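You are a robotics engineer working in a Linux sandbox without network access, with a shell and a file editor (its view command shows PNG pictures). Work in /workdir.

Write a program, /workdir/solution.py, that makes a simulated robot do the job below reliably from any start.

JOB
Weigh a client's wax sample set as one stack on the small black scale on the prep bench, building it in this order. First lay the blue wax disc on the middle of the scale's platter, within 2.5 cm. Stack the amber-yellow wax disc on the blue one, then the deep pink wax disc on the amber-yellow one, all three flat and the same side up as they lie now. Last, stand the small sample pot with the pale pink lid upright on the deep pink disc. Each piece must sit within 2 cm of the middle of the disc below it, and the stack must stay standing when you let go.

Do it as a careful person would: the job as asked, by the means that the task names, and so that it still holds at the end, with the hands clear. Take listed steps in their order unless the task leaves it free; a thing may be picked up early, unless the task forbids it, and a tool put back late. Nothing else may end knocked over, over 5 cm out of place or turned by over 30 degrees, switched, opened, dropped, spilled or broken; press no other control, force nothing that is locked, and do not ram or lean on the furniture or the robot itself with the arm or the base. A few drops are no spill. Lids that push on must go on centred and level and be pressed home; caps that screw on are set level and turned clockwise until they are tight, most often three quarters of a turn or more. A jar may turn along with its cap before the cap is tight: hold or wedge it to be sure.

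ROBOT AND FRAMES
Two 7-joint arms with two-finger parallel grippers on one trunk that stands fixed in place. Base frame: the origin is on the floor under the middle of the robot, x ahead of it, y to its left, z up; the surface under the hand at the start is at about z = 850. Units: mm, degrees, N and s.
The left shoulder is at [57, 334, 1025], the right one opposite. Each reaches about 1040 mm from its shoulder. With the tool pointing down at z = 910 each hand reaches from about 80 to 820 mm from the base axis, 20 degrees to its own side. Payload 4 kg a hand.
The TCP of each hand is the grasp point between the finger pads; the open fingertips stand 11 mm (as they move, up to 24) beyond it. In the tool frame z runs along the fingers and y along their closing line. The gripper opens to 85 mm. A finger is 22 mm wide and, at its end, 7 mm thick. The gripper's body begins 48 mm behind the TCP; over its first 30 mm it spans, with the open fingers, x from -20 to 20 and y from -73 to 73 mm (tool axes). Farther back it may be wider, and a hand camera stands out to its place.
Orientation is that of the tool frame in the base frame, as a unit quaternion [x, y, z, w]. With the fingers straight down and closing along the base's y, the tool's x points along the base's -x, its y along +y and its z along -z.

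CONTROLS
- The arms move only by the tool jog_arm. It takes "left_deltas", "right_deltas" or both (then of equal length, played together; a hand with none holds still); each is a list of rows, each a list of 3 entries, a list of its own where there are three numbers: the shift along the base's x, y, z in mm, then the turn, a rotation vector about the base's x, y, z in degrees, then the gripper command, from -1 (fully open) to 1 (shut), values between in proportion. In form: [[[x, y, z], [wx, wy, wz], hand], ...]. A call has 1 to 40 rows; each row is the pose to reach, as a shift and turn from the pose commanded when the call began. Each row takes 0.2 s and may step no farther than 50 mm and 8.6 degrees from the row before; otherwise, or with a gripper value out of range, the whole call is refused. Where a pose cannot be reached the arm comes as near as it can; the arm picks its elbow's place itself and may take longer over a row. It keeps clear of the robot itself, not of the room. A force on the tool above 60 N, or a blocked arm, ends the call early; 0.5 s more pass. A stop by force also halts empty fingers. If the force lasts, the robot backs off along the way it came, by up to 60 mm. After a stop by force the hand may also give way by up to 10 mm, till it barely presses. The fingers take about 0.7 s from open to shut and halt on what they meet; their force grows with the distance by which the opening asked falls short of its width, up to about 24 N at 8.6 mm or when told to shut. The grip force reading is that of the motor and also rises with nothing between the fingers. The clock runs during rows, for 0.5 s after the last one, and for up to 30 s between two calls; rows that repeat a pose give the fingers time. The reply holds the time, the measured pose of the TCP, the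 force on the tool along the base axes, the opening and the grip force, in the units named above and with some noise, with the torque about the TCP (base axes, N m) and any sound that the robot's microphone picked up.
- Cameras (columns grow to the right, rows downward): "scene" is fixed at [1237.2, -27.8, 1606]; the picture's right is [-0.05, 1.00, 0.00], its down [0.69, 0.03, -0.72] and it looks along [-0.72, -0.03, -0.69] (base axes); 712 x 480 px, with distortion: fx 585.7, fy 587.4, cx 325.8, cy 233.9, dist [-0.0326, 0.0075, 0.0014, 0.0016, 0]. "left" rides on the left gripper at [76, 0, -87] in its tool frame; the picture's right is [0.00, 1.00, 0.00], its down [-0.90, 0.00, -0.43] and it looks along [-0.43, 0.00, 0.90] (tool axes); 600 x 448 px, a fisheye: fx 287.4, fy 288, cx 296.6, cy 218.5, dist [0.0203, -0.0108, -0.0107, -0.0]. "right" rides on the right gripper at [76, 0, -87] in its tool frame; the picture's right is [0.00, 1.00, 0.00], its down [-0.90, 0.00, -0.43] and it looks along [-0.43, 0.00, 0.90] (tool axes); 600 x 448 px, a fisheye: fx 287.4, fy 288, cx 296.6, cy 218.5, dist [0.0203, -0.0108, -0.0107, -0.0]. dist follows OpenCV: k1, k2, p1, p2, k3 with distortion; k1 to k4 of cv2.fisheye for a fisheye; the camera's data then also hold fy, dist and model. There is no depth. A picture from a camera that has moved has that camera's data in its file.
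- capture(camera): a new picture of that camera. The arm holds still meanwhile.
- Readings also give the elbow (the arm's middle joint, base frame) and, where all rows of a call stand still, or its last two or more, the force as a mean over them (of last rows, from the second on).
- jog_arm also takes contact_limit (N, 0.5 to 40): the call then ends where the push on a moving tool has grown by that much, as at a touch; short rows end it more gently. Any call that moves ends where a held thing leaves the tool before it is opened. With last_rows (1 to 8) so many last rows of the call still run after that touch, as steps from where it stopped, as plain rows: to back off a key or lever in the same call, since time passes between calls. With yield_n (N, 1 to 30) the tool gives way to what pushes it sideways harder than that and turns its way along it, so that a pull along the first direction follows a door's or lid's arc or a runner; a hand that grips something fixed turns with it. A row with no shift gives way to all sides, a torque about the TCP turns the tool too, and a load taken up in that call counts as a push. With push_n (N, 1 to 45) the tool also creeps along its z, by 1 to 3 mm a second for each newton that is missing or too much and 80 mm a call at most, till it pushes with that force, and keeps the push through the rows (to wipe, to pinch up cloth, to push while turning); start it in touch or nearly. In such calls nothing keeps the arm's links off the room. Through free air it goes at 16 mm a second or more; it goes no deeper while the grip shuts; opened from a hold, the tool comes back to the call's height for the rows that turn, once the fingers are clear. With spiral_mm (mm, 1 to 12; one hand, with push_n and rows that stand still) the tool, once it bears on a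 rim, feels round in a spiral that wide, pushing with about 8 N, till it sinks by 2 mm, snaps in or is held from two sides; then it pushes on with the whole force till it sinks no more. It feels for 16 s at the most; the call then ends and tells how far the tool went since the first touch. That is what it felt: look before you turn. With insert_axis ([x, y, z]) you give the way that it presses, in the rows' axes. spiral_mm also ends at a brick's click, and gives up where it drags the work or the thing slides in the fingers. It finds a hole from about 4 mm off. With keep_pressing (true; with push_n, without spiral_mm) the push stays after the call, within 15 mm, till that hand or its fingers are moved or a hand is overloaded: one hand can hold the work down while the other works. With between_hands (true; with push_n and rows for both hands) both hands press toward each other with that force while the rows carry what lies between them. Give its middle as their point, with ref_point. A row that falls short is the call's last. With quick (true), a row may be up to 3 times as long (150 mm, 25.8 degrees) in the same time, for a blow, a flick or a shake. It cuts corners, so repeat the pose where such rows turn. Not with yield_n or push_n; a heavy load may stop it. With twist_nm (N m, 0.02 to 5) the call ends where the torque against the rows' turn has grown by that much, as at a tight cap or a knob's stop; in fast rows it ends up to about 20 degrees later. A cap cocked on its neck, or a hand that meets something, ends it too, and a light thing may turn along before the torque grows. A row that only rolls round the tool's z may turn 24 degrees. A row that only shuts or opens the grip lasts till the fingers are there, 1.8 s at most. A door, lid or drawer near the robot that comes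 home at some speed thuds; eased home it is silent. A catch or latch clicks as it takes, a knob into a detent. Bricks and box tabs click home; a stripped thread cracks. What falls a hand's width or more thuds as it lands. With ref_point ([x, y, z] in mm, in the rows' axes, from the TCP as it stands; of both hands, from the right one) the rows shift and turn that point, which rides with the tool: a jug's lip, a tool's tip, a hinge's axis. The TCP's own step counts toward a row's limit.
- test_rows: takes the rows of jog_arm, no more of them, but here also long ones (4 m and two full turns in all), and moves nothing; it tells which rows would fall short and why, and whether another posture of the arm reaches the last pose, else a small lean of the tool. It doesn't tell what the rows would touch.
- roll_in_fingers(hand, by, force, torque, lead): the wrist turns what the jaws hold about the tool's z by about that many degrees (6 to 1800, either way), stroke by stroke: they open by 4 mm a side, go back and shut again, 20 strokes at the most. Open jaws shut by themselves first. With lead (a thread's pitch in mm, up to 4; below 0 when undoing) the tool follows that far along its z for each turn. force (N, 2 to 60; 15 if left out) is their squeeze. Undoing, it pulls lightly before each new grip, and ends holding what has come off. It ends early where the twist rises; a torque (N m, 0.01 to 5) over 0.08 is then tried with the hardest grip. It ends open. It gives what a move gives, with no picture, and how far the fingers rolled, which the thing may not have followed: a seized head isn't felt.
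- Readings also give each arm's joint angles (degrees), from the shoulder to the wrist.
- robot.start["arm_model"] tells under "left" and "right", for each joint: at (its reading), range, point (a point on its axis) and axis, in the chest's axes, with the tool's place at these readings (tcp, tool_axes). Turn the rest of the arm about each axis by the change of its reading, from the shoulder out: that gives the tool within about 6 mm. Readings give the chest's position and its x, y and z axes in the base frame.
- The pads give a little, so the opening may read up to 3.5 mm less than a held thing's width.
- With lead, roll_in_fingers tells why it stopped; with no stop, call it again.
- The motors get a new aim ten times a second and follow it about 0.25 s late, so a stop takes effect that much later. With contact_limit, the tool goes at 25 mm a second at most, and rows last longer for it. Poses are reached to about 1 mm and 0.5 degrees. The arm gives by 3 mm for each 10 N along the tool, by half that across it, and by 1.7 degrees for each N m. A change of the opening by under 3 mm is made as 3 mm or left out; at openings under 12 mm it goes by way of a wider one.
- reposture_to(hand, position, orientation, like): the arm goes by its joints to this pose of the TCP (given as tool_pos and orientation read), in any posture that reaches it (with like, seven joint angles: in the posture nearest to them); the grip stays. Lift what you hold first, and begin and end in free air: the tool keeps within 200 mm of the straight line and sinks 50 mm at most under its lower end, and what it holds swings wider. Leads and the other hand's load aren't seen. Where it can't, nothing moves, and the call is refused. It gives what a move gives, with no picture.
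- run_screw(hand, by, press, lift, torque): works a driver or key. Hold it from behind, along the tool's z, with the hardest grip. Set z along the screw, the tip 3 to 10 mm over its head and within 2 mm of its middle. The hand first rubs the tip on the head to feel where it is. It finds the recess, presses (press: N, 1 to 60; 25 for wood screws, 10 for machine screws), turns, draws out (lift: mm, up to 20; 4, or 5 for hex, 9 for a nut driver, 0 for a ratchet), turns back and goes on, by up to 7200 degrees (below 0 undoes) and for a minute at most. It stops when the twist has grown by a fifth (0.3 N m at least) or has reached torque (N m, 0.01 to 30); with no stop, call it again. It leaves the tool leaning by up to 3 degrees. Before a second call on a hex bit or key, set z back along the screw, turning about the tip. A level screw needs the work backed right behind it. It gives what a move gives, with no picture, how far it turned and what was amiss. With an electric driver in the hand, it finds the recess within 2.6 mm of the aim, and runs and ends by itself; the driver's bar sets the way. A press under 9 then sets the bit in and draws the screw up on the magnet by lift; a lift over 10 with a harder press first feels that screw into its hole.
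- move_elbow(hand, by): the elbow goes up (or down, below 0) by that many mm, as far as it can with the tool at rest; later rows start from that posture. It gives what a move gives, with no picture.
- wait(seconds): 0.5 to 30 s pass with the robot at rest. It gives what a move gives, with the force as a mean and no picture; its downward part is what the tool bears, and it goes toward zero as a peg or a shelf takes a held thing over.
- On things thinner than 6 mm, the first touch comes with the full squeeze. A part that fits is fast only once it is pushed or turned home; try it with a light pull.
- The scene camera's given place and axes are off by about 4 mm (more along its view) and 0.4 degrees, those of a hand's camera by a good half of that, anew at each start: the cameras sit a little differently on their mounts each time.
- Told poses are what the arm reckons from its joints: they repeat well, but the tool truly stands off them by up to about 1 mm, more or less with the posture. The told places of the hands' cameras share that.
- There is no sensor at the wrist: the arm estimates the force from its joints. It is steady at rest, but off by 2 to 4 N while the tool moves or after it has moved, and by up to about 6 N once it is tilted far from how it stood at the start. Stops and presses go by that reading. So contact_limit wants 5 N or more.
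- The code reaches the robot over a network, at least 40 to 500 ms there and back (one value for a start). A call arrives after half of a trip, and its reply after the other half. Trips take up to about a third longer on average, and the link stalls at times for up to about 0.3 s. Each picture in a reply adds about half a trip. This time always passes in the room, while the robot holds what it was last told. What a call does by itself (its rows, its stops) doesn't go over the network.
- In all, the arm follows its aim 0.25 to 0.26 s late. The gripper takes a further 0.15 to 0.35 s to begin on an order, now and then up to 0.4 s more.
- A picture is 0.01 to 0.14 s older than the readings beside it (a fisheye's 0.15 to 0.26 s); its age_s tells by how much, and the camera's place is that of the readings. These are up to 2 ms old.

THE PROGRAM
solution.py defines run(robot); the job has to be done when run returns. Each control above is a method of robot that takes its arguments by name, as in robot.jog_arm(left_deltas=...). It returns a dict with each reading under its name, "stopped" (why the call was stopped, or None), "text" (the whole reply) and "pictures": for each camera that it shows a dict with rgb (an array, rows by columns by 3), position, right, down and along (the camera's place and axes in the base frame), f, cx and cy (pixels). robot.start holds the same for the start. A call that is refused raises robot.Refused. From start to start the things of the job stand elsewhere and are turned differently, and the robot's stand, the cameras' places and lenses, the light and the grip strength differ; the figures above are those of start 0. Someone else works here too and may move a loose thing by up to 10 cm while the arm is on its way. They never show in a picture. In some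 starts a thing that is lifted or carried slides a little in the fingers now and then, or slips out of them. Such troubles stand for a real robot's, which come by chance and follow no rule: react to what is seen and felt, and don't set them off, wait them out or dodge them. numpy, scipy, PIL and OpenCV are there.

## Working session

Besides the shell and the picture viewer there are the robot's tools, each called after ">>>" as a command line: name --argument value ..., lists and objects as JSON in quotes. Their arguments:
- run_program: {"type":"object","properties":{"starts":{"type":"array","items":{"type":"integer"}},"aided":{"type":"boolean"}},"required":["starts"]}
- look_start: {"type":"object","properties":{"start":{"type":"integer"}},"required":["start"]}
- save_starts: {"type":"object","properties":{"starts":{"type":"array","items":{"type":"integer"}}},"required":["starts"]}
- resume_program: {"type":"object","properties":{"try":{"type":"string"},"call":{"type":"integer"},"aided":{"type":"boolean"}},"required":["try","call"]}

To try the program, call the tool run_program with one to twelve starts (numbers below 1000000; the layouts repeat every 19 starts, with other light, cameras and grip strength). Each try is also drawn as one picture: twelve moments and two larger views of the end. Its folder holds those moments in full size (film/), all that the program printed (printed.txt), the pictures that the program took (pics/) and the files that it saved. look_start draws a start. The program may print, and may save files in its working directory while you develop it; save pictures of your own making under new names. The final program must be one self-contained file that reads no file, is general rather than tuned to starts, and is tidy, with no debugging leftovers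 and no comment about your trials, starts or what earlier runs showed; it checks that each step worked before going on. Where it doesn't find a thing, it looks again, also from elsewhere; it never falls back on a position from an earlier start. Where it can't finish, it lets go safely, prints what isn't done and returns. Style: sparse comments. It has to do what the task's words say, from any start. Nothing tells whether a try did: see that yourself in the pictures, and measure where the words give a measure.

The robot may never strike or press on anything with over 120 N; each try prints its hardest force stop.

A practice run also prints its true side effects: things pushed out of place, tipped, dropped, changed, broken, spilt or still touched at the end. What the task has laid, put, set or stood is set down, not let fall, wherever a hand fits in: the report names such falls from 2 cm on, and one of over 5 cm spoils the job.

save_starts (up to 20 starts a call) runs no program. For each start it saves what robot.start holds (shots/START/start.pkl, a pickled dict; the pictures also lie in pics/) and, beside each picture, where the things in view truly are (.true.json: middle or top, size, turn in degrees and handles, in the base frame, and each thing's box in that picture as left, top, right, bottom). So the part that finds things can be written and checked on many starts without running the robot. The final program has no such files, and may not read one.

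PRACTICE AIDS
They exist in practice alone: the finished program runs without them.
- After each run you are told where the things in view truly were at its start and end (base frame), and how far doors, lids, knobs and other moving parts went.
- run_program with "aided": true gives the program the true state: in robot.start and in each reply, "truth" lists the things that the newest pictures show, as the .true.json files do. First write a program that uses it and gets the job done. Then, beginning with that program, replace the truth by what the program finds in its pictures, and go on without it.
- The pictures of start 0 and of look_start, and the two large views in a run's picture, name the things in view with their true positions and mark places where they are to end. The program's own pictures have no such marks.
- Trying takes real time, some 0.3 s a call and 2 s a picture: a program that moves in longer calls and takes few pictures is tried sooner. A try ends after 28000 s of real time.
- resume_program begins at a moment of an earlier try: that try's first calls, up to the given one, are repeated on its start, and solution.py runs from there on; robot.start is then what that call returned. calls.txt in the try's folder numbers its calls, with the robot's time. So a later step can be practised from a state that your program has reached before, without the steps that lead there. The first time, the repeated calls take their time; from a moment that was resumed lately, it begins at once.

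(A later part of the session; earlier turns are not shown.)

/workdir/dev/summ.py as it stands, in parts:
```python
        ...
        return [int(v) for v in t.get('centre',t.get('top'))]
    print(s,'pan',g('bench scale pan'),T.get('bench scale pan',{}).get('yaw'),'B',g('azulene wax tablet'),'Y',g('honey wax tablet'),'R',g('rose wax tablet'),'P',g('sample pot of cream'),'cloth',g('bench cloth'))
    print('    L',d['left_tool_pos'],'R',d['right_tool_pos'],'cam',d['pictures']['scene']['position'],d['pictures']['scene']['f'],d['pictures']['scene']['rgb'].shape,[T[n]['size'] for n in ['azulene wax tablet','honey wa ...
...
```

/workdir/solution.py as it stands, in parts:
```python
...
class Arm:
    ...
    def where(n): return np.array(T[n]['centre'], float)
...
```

```bash
cd /workdir; sed 's/the force on the tool changed.*got/CONTACT/; s/wax tablet//' runs/006_start12/trace.txt | cut -c1-140 | sed -n '5,75p'; grep -h touch runs/006_start*/trace.txt | tr '\n' ' '
```

```text
    find azulene  [718.0, 315.0, 858.0] 0 
right 15.2 None [ 801.3 -182.5 1049.3] 85.3 0.1 [1.4, -0.2, 0.1] [32.4, 50.2, 60.0, 51.2, -53.5, 68.1, 23.5] []
right 17.7 None [ 559.8 -330.1 1079.9] 85.3 0.0 [1.4, 0.4, -0.2] [66.5, 17.8, 86.2, 103.0, -33.5, 49.8, 31.3] []
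left 21.8 None [692.8 293.  986.7] 55.2 0.1 [-0.5, 0.8, -0.9] [169.3, -42.0, 134.9, 76.1, 60.9, 70.2, -87.9] []
    hover azulene  [718.0, 315.0, 858.0] 0 [  25.2   22.  -128.7]
left 23.8 None [714.3 310.5 907.7] 55.2 0.0 [-0.1, 1.0, 0.3] [167.6, -49.8, 134.9, 78.8, 69.2, 64.8, -93.9] []
    low azulene  [718.0, 315.0, 858.0] 0 [  3.7   4.5 -49.7]
left 25.6 None [713.9 310.9 878.3] 55.2 0.0 [1.3, 1.4, 1.6] [167.9, -52.0, 136.0, 80.6, 71.8, 62.5, -97.2] []
left 28.4 stopped in row 11 (left hand): CONTACT [714.6 311.  873.6] 55.2 0.1 [0.1, 1.3, 3.1] [167.8, -52.4, 136.1, 80.8, 72.3, 62.2, -97.6]
touch 23.6
left 29.1 None [714.5 312.8 876.7] 55.2 0.0 [0.8, 0.8, 1.3] [167.6, -52.1, 135.9, 80.8, 72.1, 62.4, -97.2] []
    at azulene  [718.0, 315.0, 858.0] 0 [  3.5   2.2 -18.7]
left 30.5 None [714.5 312.8 876.6] 40.0 23.6 [0.8, 0.8, 1.0] [167.6, -52.1, 135.9, 80.8, 72.1, 62.4, -97.2] []
left 31.7 None [713.7 312.4 904.6] 38.4 21.6 [1.0, -1.3, 0.0] [166.9, -50.3, 134.0, 79.3, 70.1, 64.9, -94.5] []
    lifted azulene  [718.0, 316.0, 884.0] 2 [  4.3   3.6 -20.6]
left 34.8 None [478.3 153.5 886.5] 38.4 21.2 [0.9, 0.5, 2.2] [149.3, -33.3, 115.2, 131.2, 91.6, 25.9, -76.5] []
    before azulene  [483.0, 151.0, 866.0] 4 [  4.7  -2.5 -20.5]
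left 37.1 None [495.7  92.2 884.5] 35.1 18.6 [-0.9, -0.2, 1.2] [161.7, -37.6, 117.3, 124.2, 89.1, 32.6, -78.8] []
    over azulene  [502.0, 88.0, 860.0] 4 [  6.3  -4.2 -24.5]
left 38.7 stopped in row 5 (left hand): CONTACT [495.7  92.3 883.3] 35.1 18.7 [-1.8, 0.0, 2.4] [161.8, -37.7, 117.4, 124.2, 89.5, 32.7, -79.
    down azulene  [502.0, 88.0, 859.0] 3 [  6.3  -4.3 -24.3]
left 40.2 None [495.7  92.3 883.4] 55.2 0.1 [-1.5, -0.4, 1.8] [161.8, -37.7, 117.4, 124.2, 89.5, 32.7, -79.1] []
left 41.3 None [495.5  92.8 913.5] 55.2 0.0 [-0.6, 0.0, 0.3] [157.8, -35.1, 111.9, 122.2, 79.3, 34.4, -69.9] []
left 42.3 None [469.2 106.8 946. ] 55.2 0.0 [-0.6, 0.8, 1.7] [149.2, -29.2, 103.2, 124.6, 69.7, 34.2, -63.3] []
    after azulene  [502.0, 88.0, 858.0] 0 [ 32.8 -18.8 -88. ]
left 44.2 None [ 469.5  107.4 1049.8] 55.2 0.0 [0.8, -0.1, 1.3] [135.4, -28.5, 80.9, 112.3, 50.8, 51.4, -45.3] []
left 48.3 None [ 330.1  559.7 1150.3] 55.2 0.1 [1.7, -0.1, 0.5] [70.9, -60.6, 36.4, 103.1, 52.0, 97.1, -21.3] []
    find azulene  [502.0, 88.0, 858.0] 0 
right 51.4 None [476.8  64.2 985.6] 55.2 0.0 [1.4, -0.4, 0.8] [82.8, 29.0, 58.2, 101.4, -47.7, 40.1, 40.8] []
    hover azulene  [502.0, 88.0, 858.0] 0 [  25.2   23.8 -127.6]
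right 52.6 None [498.3  83.3 909.3] 55.2 0.1 [1.1, 0.2, 0.5] [74.5, 37.2, 48.5, 102.2, -61.1, 33.2, 51.8] []
    low azulene  [502.0, 88.0, 858.0] 0 [  3.7   4.7 -51.3]
right 54.5 None [498.8  84.5 878.2] 55.2 0.0 [-0.1, -0.1, 0.5] [71.4, 39.2, 43.4, 103.8, -66.5, 28.9, 57.3] []
right 57.2 stopped in row 11 (right hand): CONTACT [497.9  84.9 872.8] 55.2 0.1 [0.6, -0.4, 2.6] [70.9, 39.5, 42.4, 104.1, -67.4, 28.1, 58.3
touch 22.8
right 57.9 None [498.7  84.  876.1] 55.2 0.0 [1.1, 0.7, 1.2] [71.0, 39.2, 42.8, 104.1, -66.9, 28.4, 57.9] []
    at azulene  [502.0, 88.0, 858.0] 0 [  3.3   4.  -18.1]
right 59.5 None [498.6  84.3 876.2] 39.6 23.8 [1.0, 0.8, 0.3] [71.0, 39.2, 42.8, 104.1, -66.9, 28.3, 57.8] []
right 60.8 None [498.6  84.5 903.9] 39.6 24.0 [-0.1, 0.3, -0.6] [73.4, 37.2, 46.5, 102.5, -61.2, 31.7, 52.1] []
    lifted azulene  [502.0, 89.0, 886.0] 0 [  3.4   4.5 -17.9]
right 64.0 None [750.4 -40.  904.5] 36.4 18.7 [0.3, 0.8, 0.3] [51.0, 57.8, 58.8, 68.9, -58.3, 48.8, 20.5] []
right 64.8 None [759.4 -54.3 921.2] 36.4 19.1 [1.0, 0.5, -0.4] [49.0, 56.9, 59.1, 66.8, -57.2, 51.0, 20.2] []
right 66.3 None [ 802.  -136.4  919.6] 36.4 18.4 [0.1, -0.2, 0.1] [38.4, 57.5, 56.5, 63.4, -59.5, 52.5, 28.0] []
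    before azulene  [809.0, -134.0, 897.0] 4 [  7.    2.4 -22.6]
right 67.9 None [ 853.1 -172.   915.9] 36.4 18.9 [0.2, -0.4, 0.2] [29.0, 62.4, 54.9, 49.3, -58.9, 57.5, 25.1] []
    over azulene  [860.0, -170.0, 893.0] 4 [  6.9   2.  -22.9]
right 71.3 stopped in row 14 (right hand): CONTACT [ 853.4 -172.2  912.3] 36.0 19.0 [1.2, 0.9, 3.6] [29.0, 62.5, 54.5, 49.7, -58.9, 56.9, 25
    down azulene  [860.0, -170.0, 889.0] 0 [  6.6   2.2 -23.3]
right 73.0 None [ 853.2 -172.2  911.4] 55.2 0.0 [0.9, -0.5, -0.3] [29.0, 62.6, 54.5, 49.8, -58.9, 56.7, 25.3] []
right 74.3 None [ 853.  -173.3  941.6] 55.2 0.1 [1.4, 0.5, -1.2] [28.3, 60.9, 55.1, 46.9, -57.1, 60.1, 23.1] []
right 75.2 None [ 823.2 -177.7  979.7] 55.2 0.1 [0.9, 1.1, -0.6] [31.3, 55.0, 55.6, 53.7, -54.9, 60.3, 25.3] []
    after azulene  [860.0, -170.0, 891.0] 0 [ 36.8   7.7 -88.7]
    find honey  [598.0, 242.0, 858.0] 0 
right 76.1 None [ 823.4 -178.6  999.2] 55.2 0.1 [0.7, 1.5, 0.4] [30.5, 54.2, 55.9, 50.9, -53.7, 63.0, 23.6] []
right 79.5 None [574.9 217.1 985.9] 55.2 0.1 [0.7, -0.6, 0.2] [68.7, 50.4, 52.6, 60.7, -50.4, 57.2, 26.6] []
    hover honey  [598.0, 242.0, 858.0] 0 [  23.1   24.9 -127.9]
right 80.8 None [594.2 238.1 908.8] 55.2 0.1 [1.6, -0.3, 0.6] [66.1, 57.7, 49.0, 59.3, -54.3, 51.2, 28.4] []
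    low honey  [598.0, 242.0, 858.0] 0 [  3.8   3.9 -50.8]
right 82.7 None [594.5 238.5 878.2] 55.2 0.0 [0.7, 0.3, 2.5] [65.9, 59.3, 46.9, 61.3, -55.5, 47.5, 30.3] []
right 86.3 stopped in row 14 (right hand): CONTACT [594.6 238.6 872.8] 55.2 0.0 [1.0, 0.4, 2.2] [65.6, 59.5, 46.1, 61.7, -55.8, 46.6, 30.9] 
touch 22.8
right 87.0 None [594.3 238.5 876. ] 55.2 0.0 [0.6, 0.1, -0.5] [65.7, 59.2, 46.3, 61.7, -55.5, 46.8, 30.7] []
    at honey  [598.0, 242.0, 858.0] 0 [  3.7   3.5 -18. ]
right 88.5 None [594.4 238.6 875.9] 40.0 23.6 [0.5, -0.3, -0.1] [65.7, 59.2, 46.3, 61.7, -55.5, 46.8, 30.7] []
right 89.6 None [594.8 238.5 903.2] 40.0 24.2 [0.8, 0.6, -0.2] [65.6, 57.6, 47.3, 59.7, -53.5, 49.8, 28.5] []
    lifted honey  [598.0, 243.0, 885.0] 0 [  3.2   4.5 -18.2]
right 92.8 None [749.1 -39.2 905.8] 40.0 24.1 [0.5, 0.1, -0.2] [50.4, 56.6, 56.0, 69.0, -55.3, 47.1, 19.2] []
right 93.8 None [760.8 -55.3 936.5] 36.8 18.4 [0.5, 0.7, -0.5] [47.4, 55.1, 56.6, 64.6, -53.0, 52.1, 17.9] []
right 95.1 None [ 802.1 -136.4  935.6] 36.8 23.7 [0.4, 1.2, -0.3] [37.5, 55.7, 54.4, 61.9, -55.6, 52.9, 26.0] []
    before honey  [809.0, -134.0, 914.0] 4 [  6.9   2.4 -21.6]
right 96.8 None [ 852.8 -172.2  932.1] 36.8 23.6 [0.6, -0.3, 1.0] [28.2, 60.8, 52.7, 48.1, -55.5, 57.9, 23.6] []
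touch 22.1 touch 22.0 touch 22.1 touch 23.5 touch 23.6 touch 22.8 touch 22.8 touch 22.9 touch 23.4 touch 24.4 touch 22.4 touch 22.5 touch 22.5 touch 22.4 touch 23.9 
```

```bash
cd /workdir; cat > dev/data.py <<'E'
import pickle,json,glob,numpy as np,os
NAMES={'blue':'azulene wax tablet','amber':'honey wax tablet','pink':'rose wax tablet','pot':'sample pot of cream'}
def starts(rng=None):
    for s in sorted(int(x) for x in os.listdir('/workdir/shots')):
        if rng is not None and s not in rng: continue
        d=pickle.load(open(f'/workdir/shots/{s}/start.pkl','rb')); T={}
        for c in ['scene','left','right']:
            for t in json.load(open(f'/workdir/shots/{s}/pics/000_{c}.true.json'))['things']: T.setdefault(t['name'],t)
        yield s,d,T
def logs(pat='*'):
    for f in sorted(glob.glob(f'/workdir/runs/{pat}/log.pkl')):
        if '002_' in f: continue
        for i,e in enumerate(pickle.load(open(f,'rb'))):
            e['id']=f.split('/')[-2]+':%d'%i; e['T']={t['name']:t for t in e['truth']}
            yield e
E
cat > dev/v0.py <<'E'
import numpy as np, cv2
def project(pic, pts):
    d = pts - pic["position"]
    x, y, z = d @ pic["right"], d @ pic["down"], d @ pic["along"]
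    k = list(pic.get("dist", ())) + [0.0] * 5
    if pic.get("model") == "fisheye":
        r = np.hypot(x, y) + 1e-9
        a = np.arctan2(r, z)
        s = a * (1 + k[0] * a**2 + k[1] * a**4 + k[2] * a**6 + k[3] * a**8) / r
        u, v, ok = x * s, y * s, a < 1.03
    else:
        x, y = x / np.maximum(z, 1), y / np.maximum(z, 1)
        q = x * x + y * y
        s = 1 + k[0] * q + k[1] * q**2 + k[4] * q**3
        u = x * s + 2 * k[2] * x * y + k[3] * (q + 2 * x * x)
        v = y * s + 2 * k[3] * x * y + k[2] * (q + 2 * y * y)
        ok = (z > 1) & (q < 1.5)
    u, v = pic["cx"] + pic["f"] * u, pic["cy"] + pic.get("fy", pic["f"]) * v
    h, w = pic["rgb"].shape[:2]
    return u, v, ok & (u >= 0) & (u <= w - 1) & (v >= 0) & (v <= h - 1)
def ortho(pic,lo,hi,z,step):
    X,Y=np.meshgrid(np.arange(lo[0],hi[0],step),np.arange(lo[1],hi[1],step),indexing='ij')
    u,v,ok=project(pic,np.dstack([X,Y,np.full(X.shape,z)]))
    return cv2.remap(pic['rgb'].astype(np.float32),u.astype(np.float32),v.astype(np.float32),cv2.INTER_LINEAR)*ok[...,None],ok
E
cd dev; python3 - <<'E'
from data import *; from v0 import *
rows=[]
for s,d,T in starts([2,17,37,45]):
    im,ok=ortho(d['pictures']['scene'],(380,-380),(1000,560),860,2)
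    L=np.log(im+8)
    B=cv2.GaussianBlur(L,(0,0),1.5)
    u=B[...,0]-B[...,1]; v=B[...,2]-B[...,1]
    u-=np.median(u[ok]); v-=np.median(v[ok])
    g=L.mean(2); hp=np.abs(g-cv2.GaussianBlur(g,(0,0),1.5)); t=cv2.GaussianBlur(hp,(0,0),2); t/=np.median(t[ok])
    ch=np.dstack([128+400*u,128+0*u,128+400*v])
    rows.append(np.hstack([im,ch,np.dstack([t*128]*3)]))
cv2.imwrite('a.png',np.clip(np.vstack(rows),0,255).astype(np.uint8)[:,:,::-1])
E
```

```text
(no output)
```

View /workdir/dev/a.png

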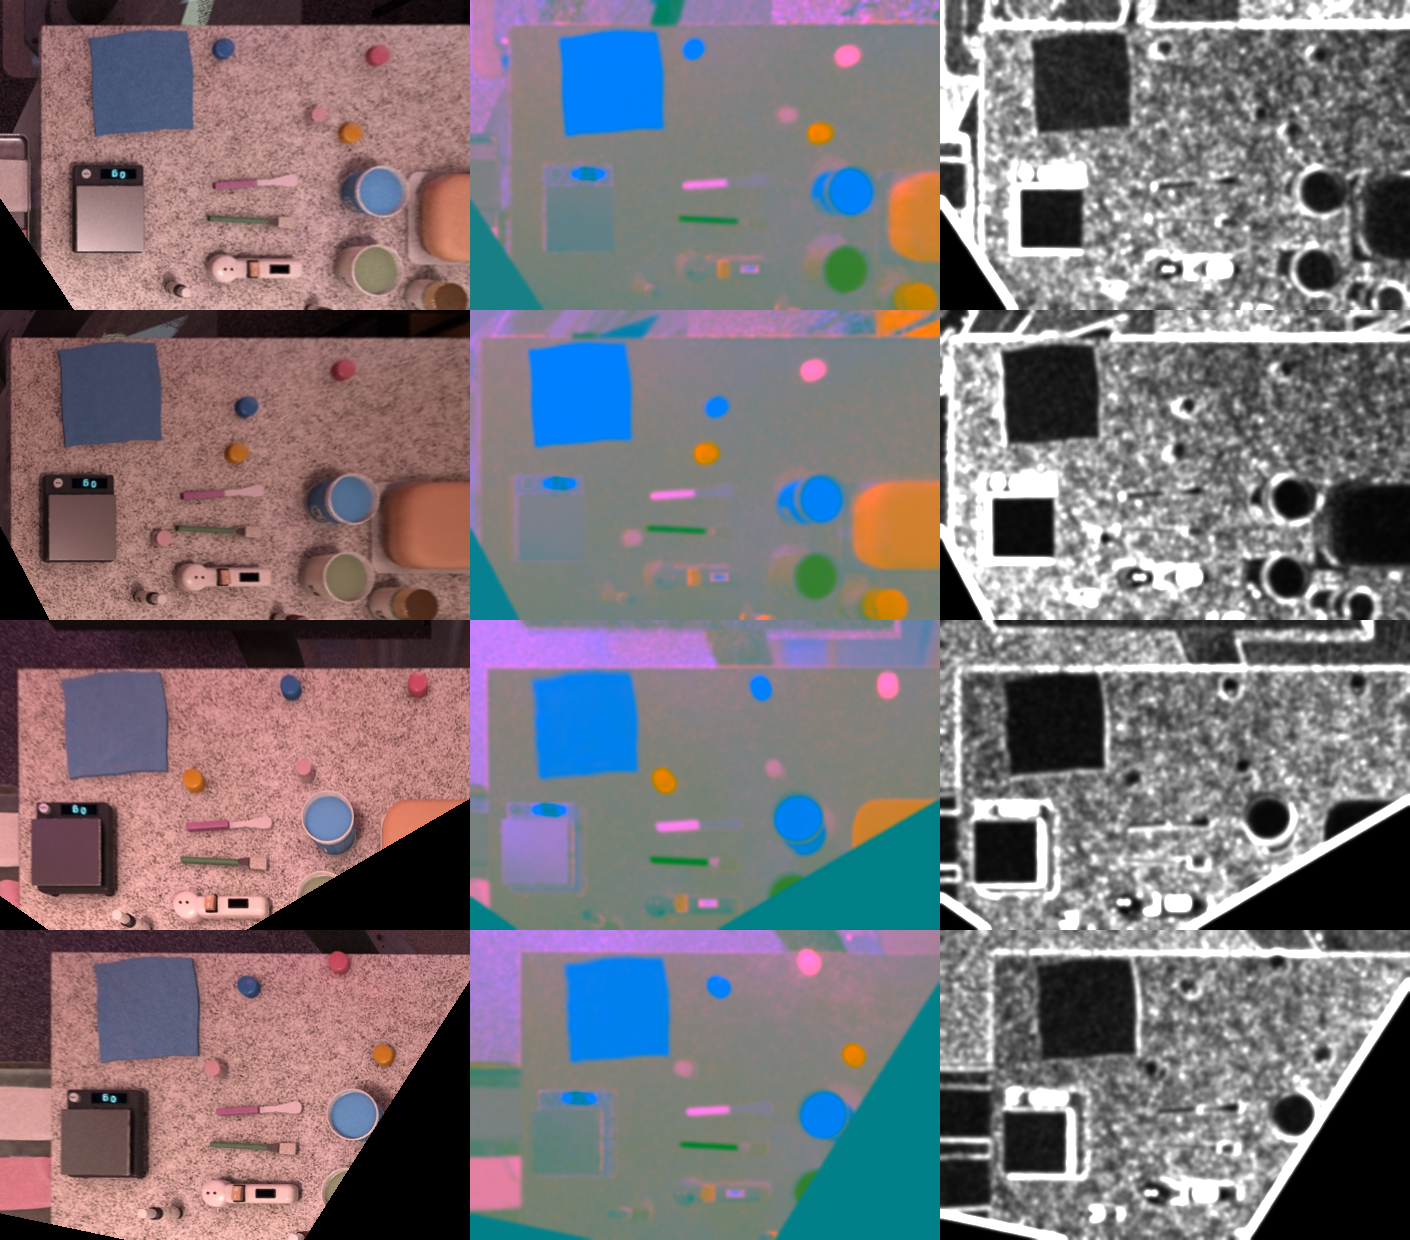

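```bash
cd /workdir/dev; cat >> v0.py <<'E'
def chroma(rgb):
    L=np.log(rgb.astype(np.float32)+8)
    return np.dstack([L[...,0]-L[...,1],L[...,2]-L[...,1],L.mean(2)])
def bench_ref(pic):
    im,ok=ortho(pic,(420,-350),(950,550),850,4)
    c=chroma(im)[ok&(im.max(2)<250)]
    c=c[c[:,2]>np.median(c[:,2])-0.3]
    m=np.median(c,0)
    for _ in range(3): m=np.median(c[np.hypot(*(c-m)[:,:2].T)<0.08],0)
    return m
E
python3 - <<'E'
from data import *; from v0 import *
import collections
S=collections.defaultdict(list); refs=collections.defaultdict(list)
def add(tag,pic,T):
    ref=bench_ref(pic); refs[tag].append(ref)
    for k,n in NAMES.items():
        if n not in T: continue
        c=np.array(T[n]['centre']); 
        if tag!='scene' and np.linalg.norm(c-pic['position'])>300: continue
        im,ok=ortho(pic,c[:2]-8,c[:2]+8.1,c[2]+7,1)
        if not ok.all(): continue
        m=np.median(chroma(im).reshape(-1,3),0)-ref
        if m[2]<-1.3 : continue
        S[tag,k].append(np.r_[m,im[...,0].mean()])
for s,d,T in starts(): add('scene',d['pictures']['scene'],T)
for e in logs():
    if e['cam']!='scene':
        T=e['T'] if e['tag'] in('after',) else {e['name']:e['T'][e['name']]} if e['name'] else {}
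        if e['tag']=='after': T={e['name']:T[e['name']]}
        add('free' if e['tag'] in('hover','low','at') else 'after' if e['tag']=='after' else 'held',e['pic'],T)
np.set_printoptions(precision=2,suppress=True,linewidth=200)
for k in sorted(S): print(k,len(S[k]),*np.percentile(S[k],[0,5,50,95,100],axis=0).T)
for k in refs: print(k,*np.percentile(refs[k],[0,5,50,95,100],axis=0).T)
E
cd ..; python3 - <<'E'
import sys; sys.path.insert(0,'dev')
from data import *; import cv2
ims=[]
for e in logs():
    if e['tag'] in ('scale','before','after') and e['cam']=='right' and (e['name'] is None or 'rose' in e['name'] or 'pot' in e['name']):
        ims.append(e['pic']['rgb'][60:380,120:480,::-1])
cv2.imwrite('dev/a.png',np.vstack([np.hstack(ims[i:i+5]) for i in range(0,15,5)]))
E
```

```text
('after', 'amber') 4 [0.21 0.22 0.26 0.28 0.28] [-0.88 -0.88 -0.81 -0.71 -0.7 ] [-0.42 -0.41 -0.31 -0.24 -0.24] [211.74 213.61 232.19 249.5  251.15]
('after', 'blue') 4 [-0.58 -0.57 -0.48 -0.45 -0.45] [0.36 0.36 0.38 0.43 0.44] [-0.58 -0.56 -0.42 -0.37 -0.37] [ 47.59  53.64  95.76 110.54 111.77]
('after', 'pink') 3 [0.49 0.49 0.54 0.54 0.54] [0.18 0.19 0.19 0.2  0.2 ] [-0.17 -0.17 -0.16 -0.13 -0.13] [228.03 228.31 230.8  237.1  237.8 ]
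('after', 'pot') 4 [0.12 0.12 0.14 0.19 0.2 ] [0.06 0.06 0.06 0.09 0.09] [-0.05 -0.03  0.08  0.09  0.1 ] [161.98 171.01 232.9  252.35 253.9 ]
('free', 'amber') 16 [0.26 0.26 0.29 0.32 0.32] [-1.   -1.   -0.97 -0.9  -0.9 ] [-0.69 -0.67 -0.51 -0.4  -0.38] [156.4  162.72 192.79 223.78 228.46]
('free', 'blue') 12 [-0.62 -0.61 -0.59 -0.56 -0.55] [0.4  0.4  0.43 0.44 0.44] [-0.81 -0.78 -0.64 -0.46 -0.45] [43.64 46.48 57.56 79.56 92.67]
('free', 'pink') 9 [0.57 0.57 0.59 0.61 0.61] [0.22 0.22 0.22 0.24 0.24] [-0.56 -0.53 -0.43 -0.3  -0.28] [139.51 142.71 172.13 198.5  198.9 ]
('free', 'pot') 14 [-0.05  0.07  0.18  0.21  0.21] [-0.    0.04  0.08  0.1   0.1 ] [-0.24 -0.24 -0.05  0.17  0.23] [154.71 158.33 189.29 211.43 212.54]
('held', 'amber') 16 [0.28 0.29 0.31 0.32 0.33] [-0.99 -0.98 -0.96 -0.93 -0.93] [-0.79 -0.78 -0.65 -0.6  -0.57] [143.43 150.08 174.65 208.71 214.96]
('held', 'blue') 16 [-0.62 -0.61 -0.58 -0.56 -0.56] [0.4  0.41 0.42 0.43 0.43] [-0.89 -0.88 -0.76 -0.72 -0.71] [36.41 36.88 53.7  64.33 69.78]
('held', 'pink') 12 [0.58 0.58 0.59 0.6  0.61] [0.21 0.21 0.22 0.22 0.22] [-0.61 -0.61 -0.43 -0.39 -0.39] [124.8  132.99 187.45 202.07 207.23]
('held', 'pot') 16 [0.17 0.18 0.2  0.23 0.23] [0.05 0.07 0.08 0.1  0.1 ] [-0.37 -0.37 -0.25 -0.17 -0.12] [125.93 126.01 175.24 194.75 196.27]
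('scene', 'amber') 59 [0.13 0.24 0.28 0.3  0.33] [-1.05 -1.03 -0.93 -0.65 -0.3 ] [-0.74 -0.47 -0.4  -0.3  -0.15] [144.57 165.86 199.08 234.71 250.95]
('scene', 'blue') 59 [-0.68 -0.64 -0.58 -0.36 -0.18] [0.21 0.37 0.42 0.45 0.46] [-0.7  -0.57 -0.5  -0.45 -0.2 ] [ 40.17  50.53  62.92  94.79 107.21]
('scene', 'pink') 59 [0.09 0.46 0.56 0.61 0.63] [0.04 0.17 0.21 0.25 0.27] [-0.74 -0.3  -0.23 -0.15  0.03] [130.79 156.9  196.72 232.99 239.62]
('scene', 'pot') 59 [0.1  0.13 0.17 0.2  0.21] [0.04 0.06 0.08 0.1  0.11] [-0.28 -0.14  0.03  0.11  0.14] [146.63 162.26 199.02 233.81 244.37]
scene [0.18 0.26 0.31 0.36 0.39] [-0.11 -0.07 -0.03  0.01  0.05] [4.74 4.87 5.03 5.19 5.24]
held [0.28 0.29 0.31 0.33 0.33] [-0.06 -0.06 -0.05 -0.04 -0.03] [4.89 4.96 5.12 5.21 5.24]
free [0.3  0.3  0.31 0.33 0.34] [-0.06 -0.05 -0.05 -0.03 -0.03] [4.86 4.9  5.07 5.18 5.19]
after [0.29 0.29 0.31 0.33 0.33] [-0.06 -0.06 -0.05 -0.04 -0.04] [4.79 4.83 5.12 5.19 5.19]
```

View /workdir/dev/a.png

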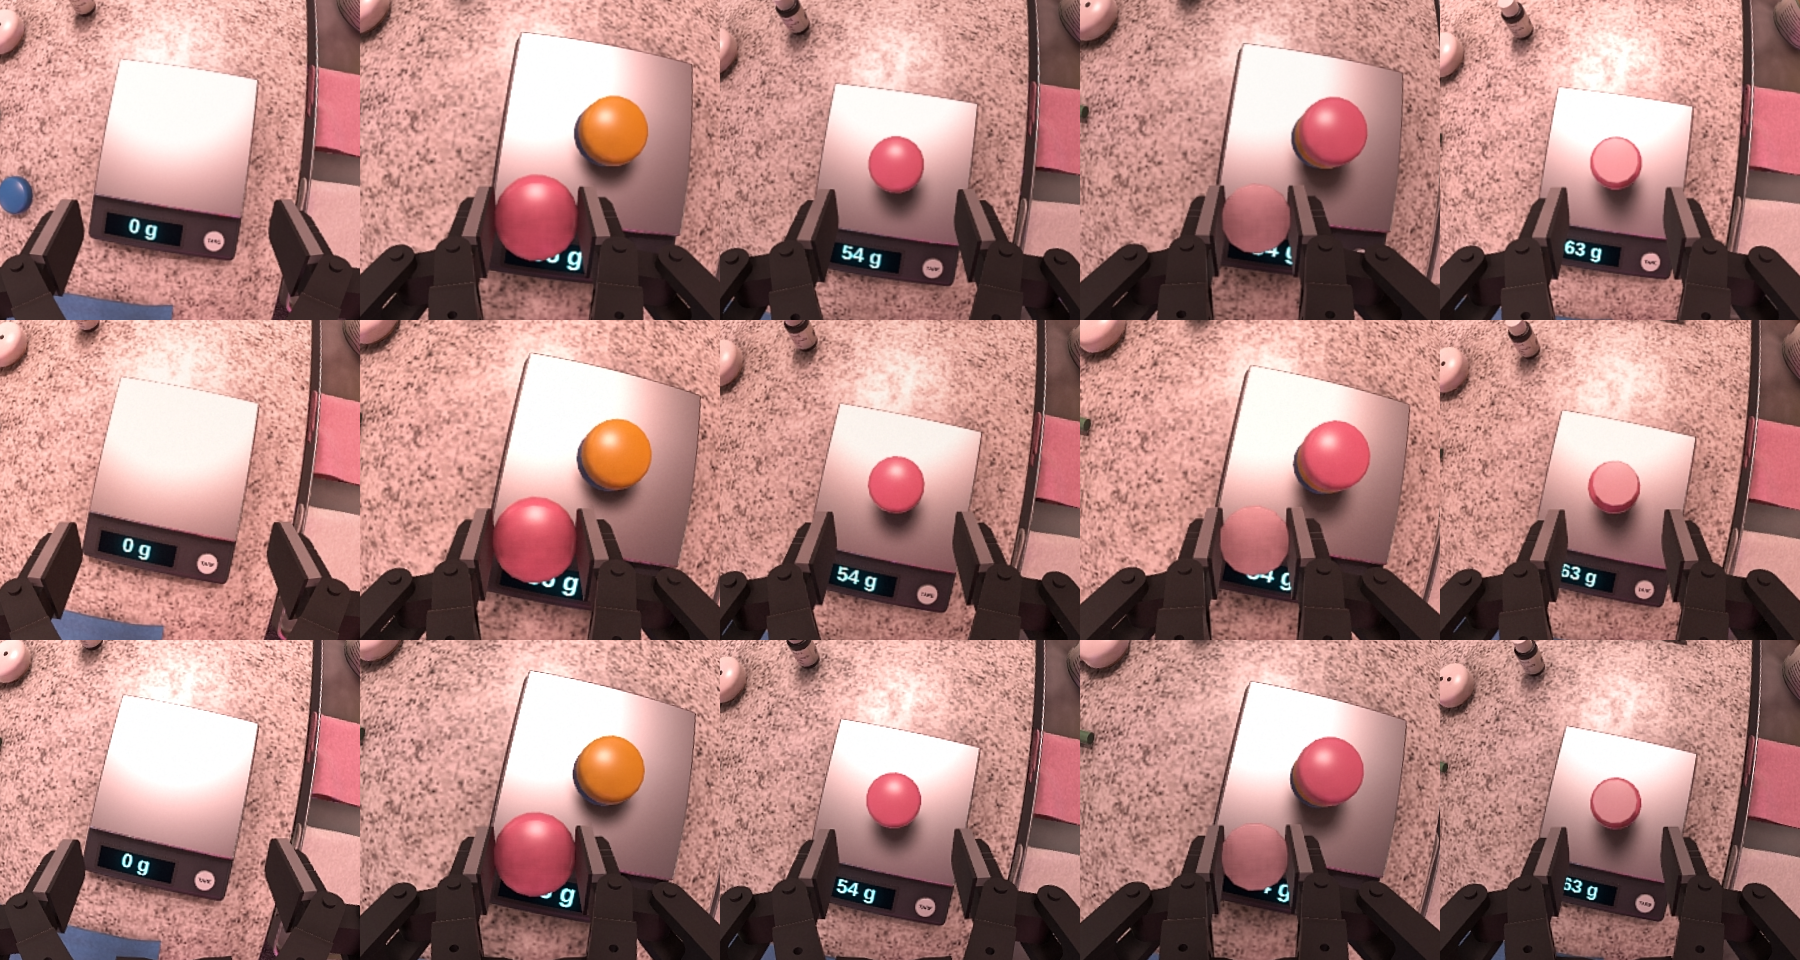

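```bash
cd /workdir/dev; python3 - <<'E'
from data import *; from v0 import *
ims=[]
def show(pic,p,z):
    im,ok=ortho(pic,(p[0]-130,p[1]-100),(p[0]+100,p[1]+100),z,0.5)
    im=np.ascontiguousarray(im[:,:,::-1]).astype(np.uint8)
    for a in range(-120,100,20):
        cv2.line(im,(0,2*(a+130)),(12,2*(a+130)),(0,255,0)); cv2.putText(im,str(a),(14,2*(a+130)+4),0,.35,(0,255,0))
    for b in range(-80,100,20):
        cv2.line(im,(2*(b+100),0),(2*(b+100),12),(0,255,0)); cv2.putText(im,str(b),(2*(b+100)-8,24),0,.35,(0,255,0))
    ims.append(im)
E=[e for e in logs() if e['tag']=='scale' and e['cam']=='right']
for e,z in zip(E+E[:1],(873,873,873,882.5)): show(e['pic'],e['T']['bench scale pan']['top'],z)
for s,d,T in starts([6,11,17,45]): show(d['pictures']['scene'],T['bench scale pan']['top'],873)
cv2.imwrite('a.png',np.vstack([np.hstack(ims[:4]),np.hstack(ims[4:])]))
E
```

```text
(no output)
```

View /workdir/dev/a.png

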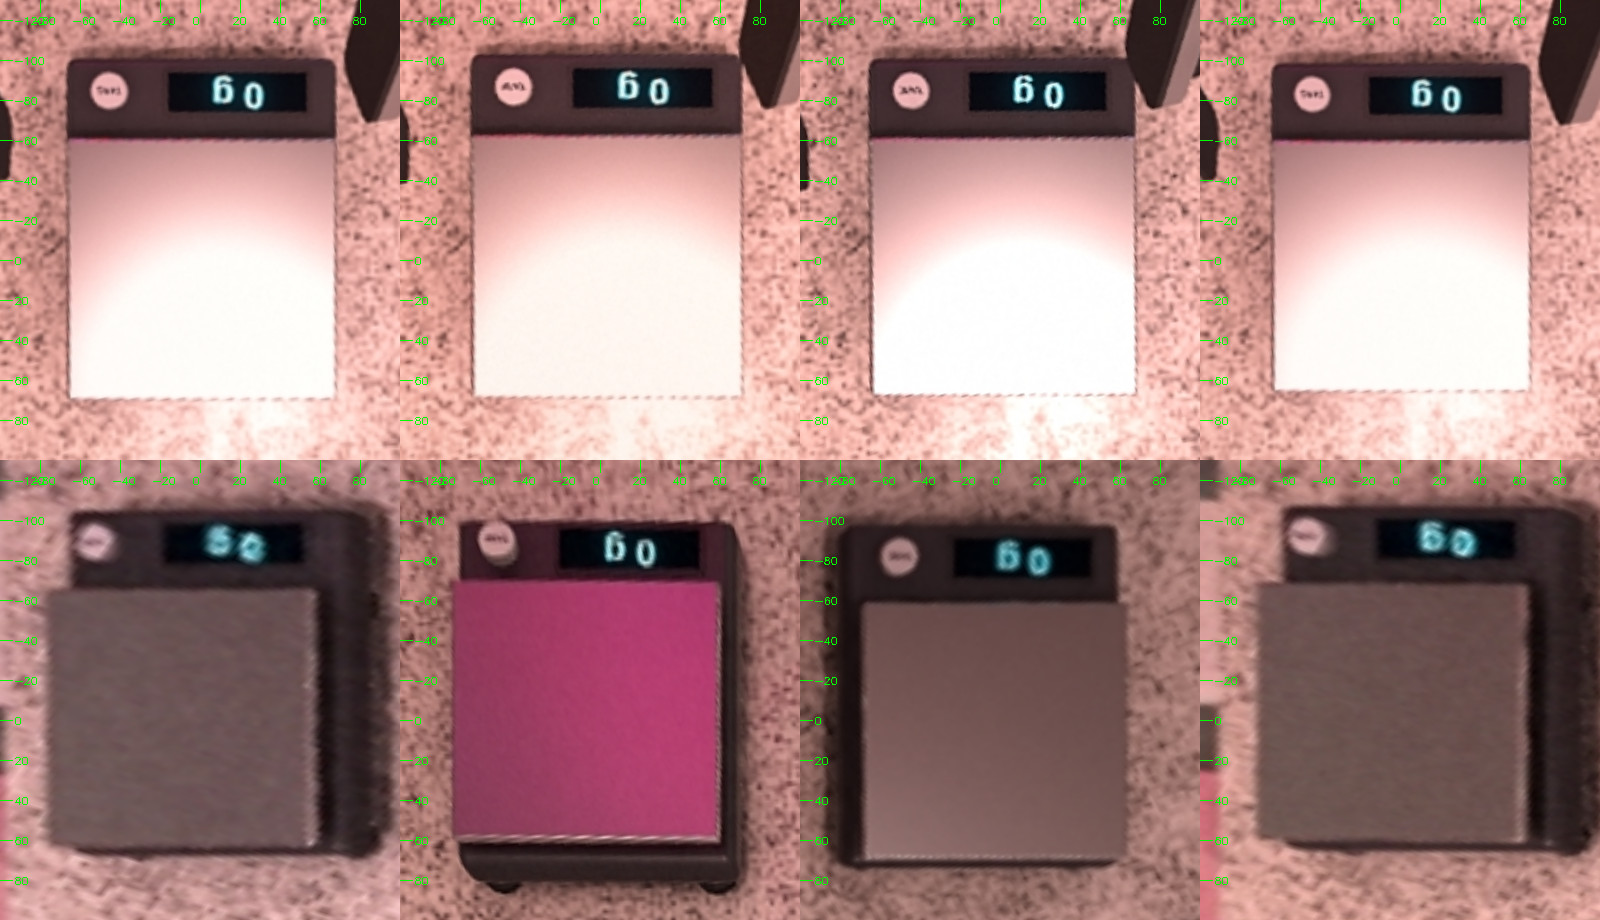

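```bash
cd /workdir/dev; cat > part1.py <<'E'
"""Build the stack of three wax discs and the sample pot on the bench scale.

The right hand does the stacking. It leans forward to reach the scale, which
also lets its camera look straight down. The left hand brings pieces nearer
that the right cannot take.
"""
from collections import namedtuple

import cv2
import numpy as np
from scipy import ndimage
from scipy.spatial.transform import Rotation

BENCH = 850.0
PLATTER = BENCH + 32.5
PANEL = BENCH + 23.0
AREA = (np.array([330.0, -480.0]), np.array([1030.0, 680.0]))
CELL = 2.0
UP = np.array([0.0, 0.0, 1.0])

# rim: height of the outline seen from above; tint: log(R/G), log(B/G) less the bench's.
Piece = namedtuple("Piece", "name radius height rim tint spread")
PIECES = (
    Piece("blue disc", 20.5, 16.0, 5.0, (-0.57, 0.42), 0.24),
    Piece("amber disc", 20.5, 16.0, 5.0, (0.28, -0.93), 0.40),
    Piece("deep pink disc", 20.5, 16.0, 5.0, (0.57, 0.21), 0.22),
    Piece("sample pot", 15.5, 19.0, 17.0, (0.18, 0.08), 0.11),
)


class Stuck(Exception):
    pass


def heading(yaw):
    a = np.radians(yaw)
    return np.stack([np.cos(a), np.sin(a)], axis=-1)


def turned(points, yaw):
    return points @ np.array([heading(yaw), heading(yaw + 90)])


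def lattice(lo, hi, step):
    axes = [np.arange(a, b + 1e-6, step) for a, b in zip(lo, hi)]
    return np.dstack(np.meshgrid(*axes, indexing="ij"))


def span(a, b):
    return np.linalg.norm(np.asarray(a)[..., :2] - np.asarray(b)[..., :2], axis=-1)


def blur(image, sigma):
    return cv2.GaussianBlur(image.astype(np.float32), (0, 0), sigma)


def lookup(image, origin, step, points):
    index = np.rint((points - origin) / step).astype(int)
    index = np.clip(index, 0, np.array(image.shape[:2]) - 1)
    return image[index[..., 0], index[..., 1]]


# ---------------------------------------------------------------- seeing


def log_colour(rgb):
    level = np.log(rgb + 8.0)
    red, green, blue = np.moveaxis(level, -1, 0)
    return np.stack([red - green, blue - green, level.mean(axis=-1)], axis=-1)


def likeness(colour, tint, spread):
    return np.exp(-((colour[..., :2] - tint) ** 2).sum(axis=-1) / spread**2)


def roughness(colour):
    light = blur(colour[..., 2], 0.5)
    return blur(np.abs(light - blur(light, 1.5)), 1.5)


class View:
    """A picture, read on level planes with colours taken relative to the bench."""

    def __init__(self, picture):
        self.picture = picture
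        self.eye = np.asarray(picture["position"], float)
        self.rgb = np.asarray(picture["rgb"], np.float32)
        rgb, seen = self.pixels(lattice(*AREA, 5.0), BENCH)
        colour = log_colour(rgb[seen & (rgb.max(axis=-1) < 250)])
        colour = colour[colour[:, 2] > np.percentile(colour[:, 2], 55)]
        self.bench = np.median(colour, axis=0)
        for reach in (0.2, 0.1, 0.08):
            alike = colour[span(colour, self.bench) < reach]
            if len(alike):
                self.bench = np.median(alike, axis=0)

    def project(self, points):
        pic = self.picture
        x, y, z = ((points - self.eye) @ pic[axis] for axis in ("right", "down", "along"))
        k = list(pic.get("dist", ())) + [0.0] * 5
        if pic.get("model") == "fisheye":
            r = np.hypot(x, y) + 1e-9
            a = np.arctan2(r, z)
            gain = a * (1 + k[0] * a**2 + k[1] * a**4 + k[2] * a**6 + k[3] * a**8) / r
            u, v, seen = x * gain, y * gain, a < 1.03
        else:
            x, y = x / np.maximum(z, 1), y / np.maximum(z, 1)
            q = np.minimum(x * x + y * y, 2.0)
            gain = 1 + k[0] * q + k[1] * q**2 + k[4] * q**3
            u = x * gain + 2 * k[2] * x * y + k[3] * (q + 2 * x * x)
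            v = y * gain + 2 * k[3] * x * y + k[2] * (q + 2 * y * y)
            seen = (z > 1) & (q < 2.0)
        u, v = pic["cx"] + pic["f"] * u, pic["cy"] + pic.get("fy", pic["f"]) * v
        rows, columns = self.rgb.shape[:2]
        return u, v, seen & (u >= 0) & (u <= columns - 1) & (v >= 0) & (v <= rows - 1)

    def pixels(self, grid, z):
        u, v, seen = self.project(np.dstack([grid, np.full(grid.shape[:2], z)]))
        rgb = cv2.remap(self.rgb, np.float32(u), np.float32(v), cv2.INTER_LINEAR,
                        borderMode=cv2.BORDER_REPLICATE)
        return rgb, seen

    def colours(self, grid, z):
        rgb, seen = self.pixels(grid, z)
        return (log_colour(rgb) - self.bench) * seen[..., None], seen

    def shifted(self, xy, z, to_z):
        """Where the line of sight through a point on one plane meets another."""
        return self.eye[:2] + (xy - self.eye[:2]) * (self.eye[2] - to_z) / (self.eye[2] - z)


def find_blobs(view, piece, lo, hi, foot=BENCH):
    """Round patches of the piece's colour and size, as (score, xy), best first."""
    grid = lattice(lo, hi, CELL)
    colour, _ = view.colours(grid, foot + 0.5 * (piece.rim + piece.height))
    lit = np.clip((colour[..., 2] + 1.5) / 0.4, 0, 1)
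    match = blur(likeness(blur(colour, 0.7), piece.tint, piece.spread) * lit, 1.2)

    def ring(size):
        offsets = np.rint(heading(np.arange(0, 360, 30)) * size * piece.radius / CELL)
        return np.sort([ndimage.shift(match, o, order=0) for o in offsets], axis=0)

    score = ring(0.6)[:8].mean(axis=0) - ring(1.55)[-4:].mean(axis=0)
    score = blur(score, 1.0)
    peaks = (score == ndimage.maximum_filter(score, 15)) & (score > 0.15)
    return sorted(zip(score[peaks], grid[peaks]), key=lambda blob: -blob[0])


def fit_circle(points, tolerance):
    """Circle through most of the points: centre, radius and the share that lies on it."""
    n = len(points)
    terms, squares = np.c_[2 * points, np.ones(n)], (points**2).sum(axis=1)

    def through(chosen):
        x, y, c = np.linalg.lstsq(terms[chosen], squares[chosen], rcond=None)[0]
        radius = np.sqrt(max(c + x * x + y * y, 0))
        return np.array([x, y]), radius, np.abs(span(points, (x, y)) - radius) < tolerance

    trios = [(i + np.arange(3) * gap) % n for i in range(n) for gap in (n // 3, n // 5)]
    centre, radius, on = max(map(through, trios), key=lambda fit: fit[2].sum())
    for _ in range(2):
        if on.sum() >= 3:
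            centre, radius, on = through(on)
    return centre, radius, on.mean()


def fit_piece(view, piece, xy, foot):
    """Middle of the piece's underside, from its outline in a close view; None if not there."""
    z, radius = foot + piece.rim, piece.radius
    rays = heading(np.arange(0, 360, 7.5))
    for _ in range(3):
        radii = np.arange(0.2 * radius, 1.5 * radius, 0.25)
        grid = xy + rays[:, None] * radii[None, :, None]
        rgb, _ = view.pixels(grid, z)
        colour, _ = view.colours(grid, z)
        own = np.median(colour[:, radii < 0.7 * radius].reshape(-1, 3), axis=0)
        if likeness(own, piece.tint, piece.spread) < 0.2 or own[2] < -1.4:
            return None
        fading = -ndimage.gaussian_filter1d(likeness(colour, own[:2], piece.spread), 3, 1, 1)
        rough = radii[np.argmax(fading * (radii > 0.6 * radius), axis=1)]
        change = np.linalg.norm(ndimage.gaussian_filter1d(rgb, 2, 1, 1), axis=-1)
        edge = radii[np.argmax(change * (np.abs(radii - rough[:, None]) < 1.3), axis=1)]
        shift, radius, share = fit_circle(rays * edge[:, None], 0.7)
        xy = xy + shift
        if not 0.7 < radius / piece.radius < 1.5:
            return None
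    if share < 0.45:
        return None
    rim_z = view.eye[2] - (view.eye[2] - z) * piece.radius / radius
    return np.r_[view.shifted(xy, z, rim_z), rim_z - piece.rim]


def see_piece(view, piece, near, within):
    """The piece as a hand camera sees it within a distance of an expected place."""
    reach = within + 2 * piece.radius
    for _, xy in find_blobs(view, piece, near[:2] - reach, near[:2] + reach, near[2])[:3]:
        place = fit_piece(view, piece, xy, near[2])
        if place is not None and span(place, near) < within and place[2] > BENCH - 15:
            return place
    return None


def find_clutter(view, grid):
    """Cells that are not bare bench: off its colour, dark, or without its speckles."""
    colour, seen = view.colours(grid, BENCH + 4)
    soft = blur(colour, 1.2)
    odd = (span(soft, (0, 0)) > 0.17) | (soft[..., 2] < -0.85)
    grain = roughness(colour)
    bare = seen & ~odd
    usual = np.median(grain[bare]) if bare.any() else 0.0
    smooth = (grain < 0.33 * usual) & (soft[..., 2] < 0.2)
    return ndimage.binary_opening(odd | ndimage.binary_dilation(smooth) | ~seen, iterations=1)


class Scale(namedtuple("Scale", "middle yaw")):
    """Its own axes start at the platter's middle; the first points away from the display."""

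    DIGITS = np.array([-85.0, 18.0])
    BUTTON = np.array([-86.0, -46.0])

    def own(self, points):
        return turned(np.asarray(points)[..., :2] - self.middle, -self.yaw)

    def off_platter(self, points):
        return np.abs(self.own(points)).max(axis=-1) - 64

    def off_body(self, points):
        return (np.abs(self.own(points) + (17, 0)) - (87, 70)).max(axis=-1)


def scale_face():
    """Points on and round the front panel, with their log brightness against the bench."""
    points = lattice((-114, -78), (-69, 78), 3.0).reshape(-1, 2)
    from_digits = np.abs(points - Scale.DIGITS)
    light = np.where((points[:, 0] > -102) & (np.abs(points[:, 1]) < 67), -1.15, -0.15)
    light[(from_digits < (10, 34)).all(axis=1)] = -2.2
    light[span(points, Scale.BUTTON) < 9.5] = 0.0
    keep = ~(from_digits < (10, 22)).all(axis=1)
    return points[keep], light[keep]


def find_scale(view):
    """Match the scale's panel and plain platter round each patch of glowing cyan digits."""
    grid = lattice(*AREA, CELL)
    colour, _ = view.colours(grid, PANEL)
    light = blur(colour[..., 2], 0.6)
    cyan = np.clip(-colour[..., 0] - 0.25 - 2 * np.clip(colour[..., 1] - 0.2, 0, 9), 0, 0.5)
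    glow = blur(cyan * np.clip(light - ndimage.minimum_filter(light, 9) - 0.5, 0, 1), 4)
    grain = roughness(view.colours(grid, PLATTER)[0])
    plain = np.clip(1 - grain / 0.03, 0, 1)
    face, shades = scale_face()
    shades = (shades - shades.mean()) / shades.std()
    platter = lattice((-48, -48), (48, 48), 12.0).reshape(-1, 2)

    def best(digits, yaws, reach, step):
        fits = []
        for yaw in yaws:
            middles = digits - turned(Scale.DIGITS, yaw)
            middles = lattice(middles - reach, middles + reach, step).reshape(-1, 1, 2)
            got = lookup(light, AREA[0], CELL, middles + turned(face, yaw))
            score = (got * shades).mean(axis=1) / (got.std(axis=1) + 0.05)
            score += 0.4 * lookup(plain, AREA[0], CELL, middles + turned(platter, yaw)).mean(axis=1)
            fits.append((score.max(), Scale(middles[score.argmax(), 0], yaw)))
        return max(fits, key=lambda fit: fit[0])

    peaks = (glow == ndimage.maximum_filter(glow, 25)) & (glow > 0.02)
    seeds = grid[peaks][np.argsort(-glow[peaks])[:5]]
    if not len(seeds):
        return None
    _, scale = max((best(seed, range(-180, 180, 6), 12, 4) for seed in seeds), key=lambda fit: fit[0])
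    digits = scale.middle + turned(Scale.DIGITS, scale.yaw)
    score, scale = best(digits, scale.yaw + np.arange(-6, 6.1, 0.75), 5, 1)
    DEBUG['scale'] = score
    return scale if score > 0.75 else None
DEBUG = {}
E
cat > t1.py <<'E'
from data import *; from part1 import *; import time,collections
np.set_printoptions(precision=2,suppress=True,linewidth=200)
R=collections.defaultdict(list); t0=time.time(); n=0
for s,d,T in starts():
    v=View(d['pictures']['scene']); n+=1
    for p,nm in zip(PIECES,NAMES.values()):
        B=find_blobs(v,p,*AREA); c=np.array(T[nm]['centre'])
        good=[b for b in B if span(b[1],c)<25]; bad=[b for b in B if span(b[1],c)>=25]
        g=good[0][0] if good else 0; b=bad[0][0] if bad else 0
        R[p.name].append((g,b,span(good[0][1],c) if good else 99))
        if g<b+0.1 or g<0.35: print(s,p.name,c,good[:1],bad[:2])
    sc=find_scale(v); c=np.array(T['bench scale pan']['top'])
    if sc is None or span(sc.middle,c)>18 or abs(sc.yaw)>6: print(s,'scale',sc,c,DEBUG)
    if sc: R['scale'].append((DEBUG['scale'],span(sc.middle,c),sc.yaw))
for k in R: print(k,*np.percentile(R[k],[0,5,50,95,100],axis=0).T)
print((time.time()-t0)/n)
E
python3 t1.py
```

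```text
17 deep pink disc [490. 325. 858.] [] [(np.float32(0.84699875), array([502., 302.]))]
32 sample pot [509. 154. 859.] [] [(np.float32(0.20055945), array([708., 320.]))]
34 scale Scale(middle=array([ 798.76, -184.11]), yaw=np.float64(-0.75)) [ 810. -170.  883.] {'scale': np.float64(1.224616259190991)}
48 sample pot [453.  88. 859.] [(np.float32(0.32305464), array([448.,  92.]))] [(np.float32(0.17737302), array([886., -54.])), (np.float32(0.15300715), array([ 944., -132.]))]
blue disc [0.65 0.69 0.8  0.91 0.91] [0.   0.   0.   0.19 0.28] [ 1.    1.41  6.32 15.81 18.87]
amber disc [0.73 0.77 0.85 0.92 0.92] [0. 0. 0. 0. 0.] [ 1.    1.    6.71 16.92 21.1 ]
deep pink disc [0.   0.82 0.89 0.91 0.93] [0.   0.   0.   0.25 0.85] [ 0.    2.75  6.4  13.49 99.  ]
sample pot [0.   0.43 0.65 0.77 0.8 ] [0.   0.   0.16 0.25 0.27] [ 1.    2.    6.4  13.35 99.  ]
scale [0.93 1.03 1.16 1.24 1.25] [ 0.77  2.    7.12 14.14 18.04] [-1.5  -0.75  0.    0.75  0.75]
0.5847886416871669
```

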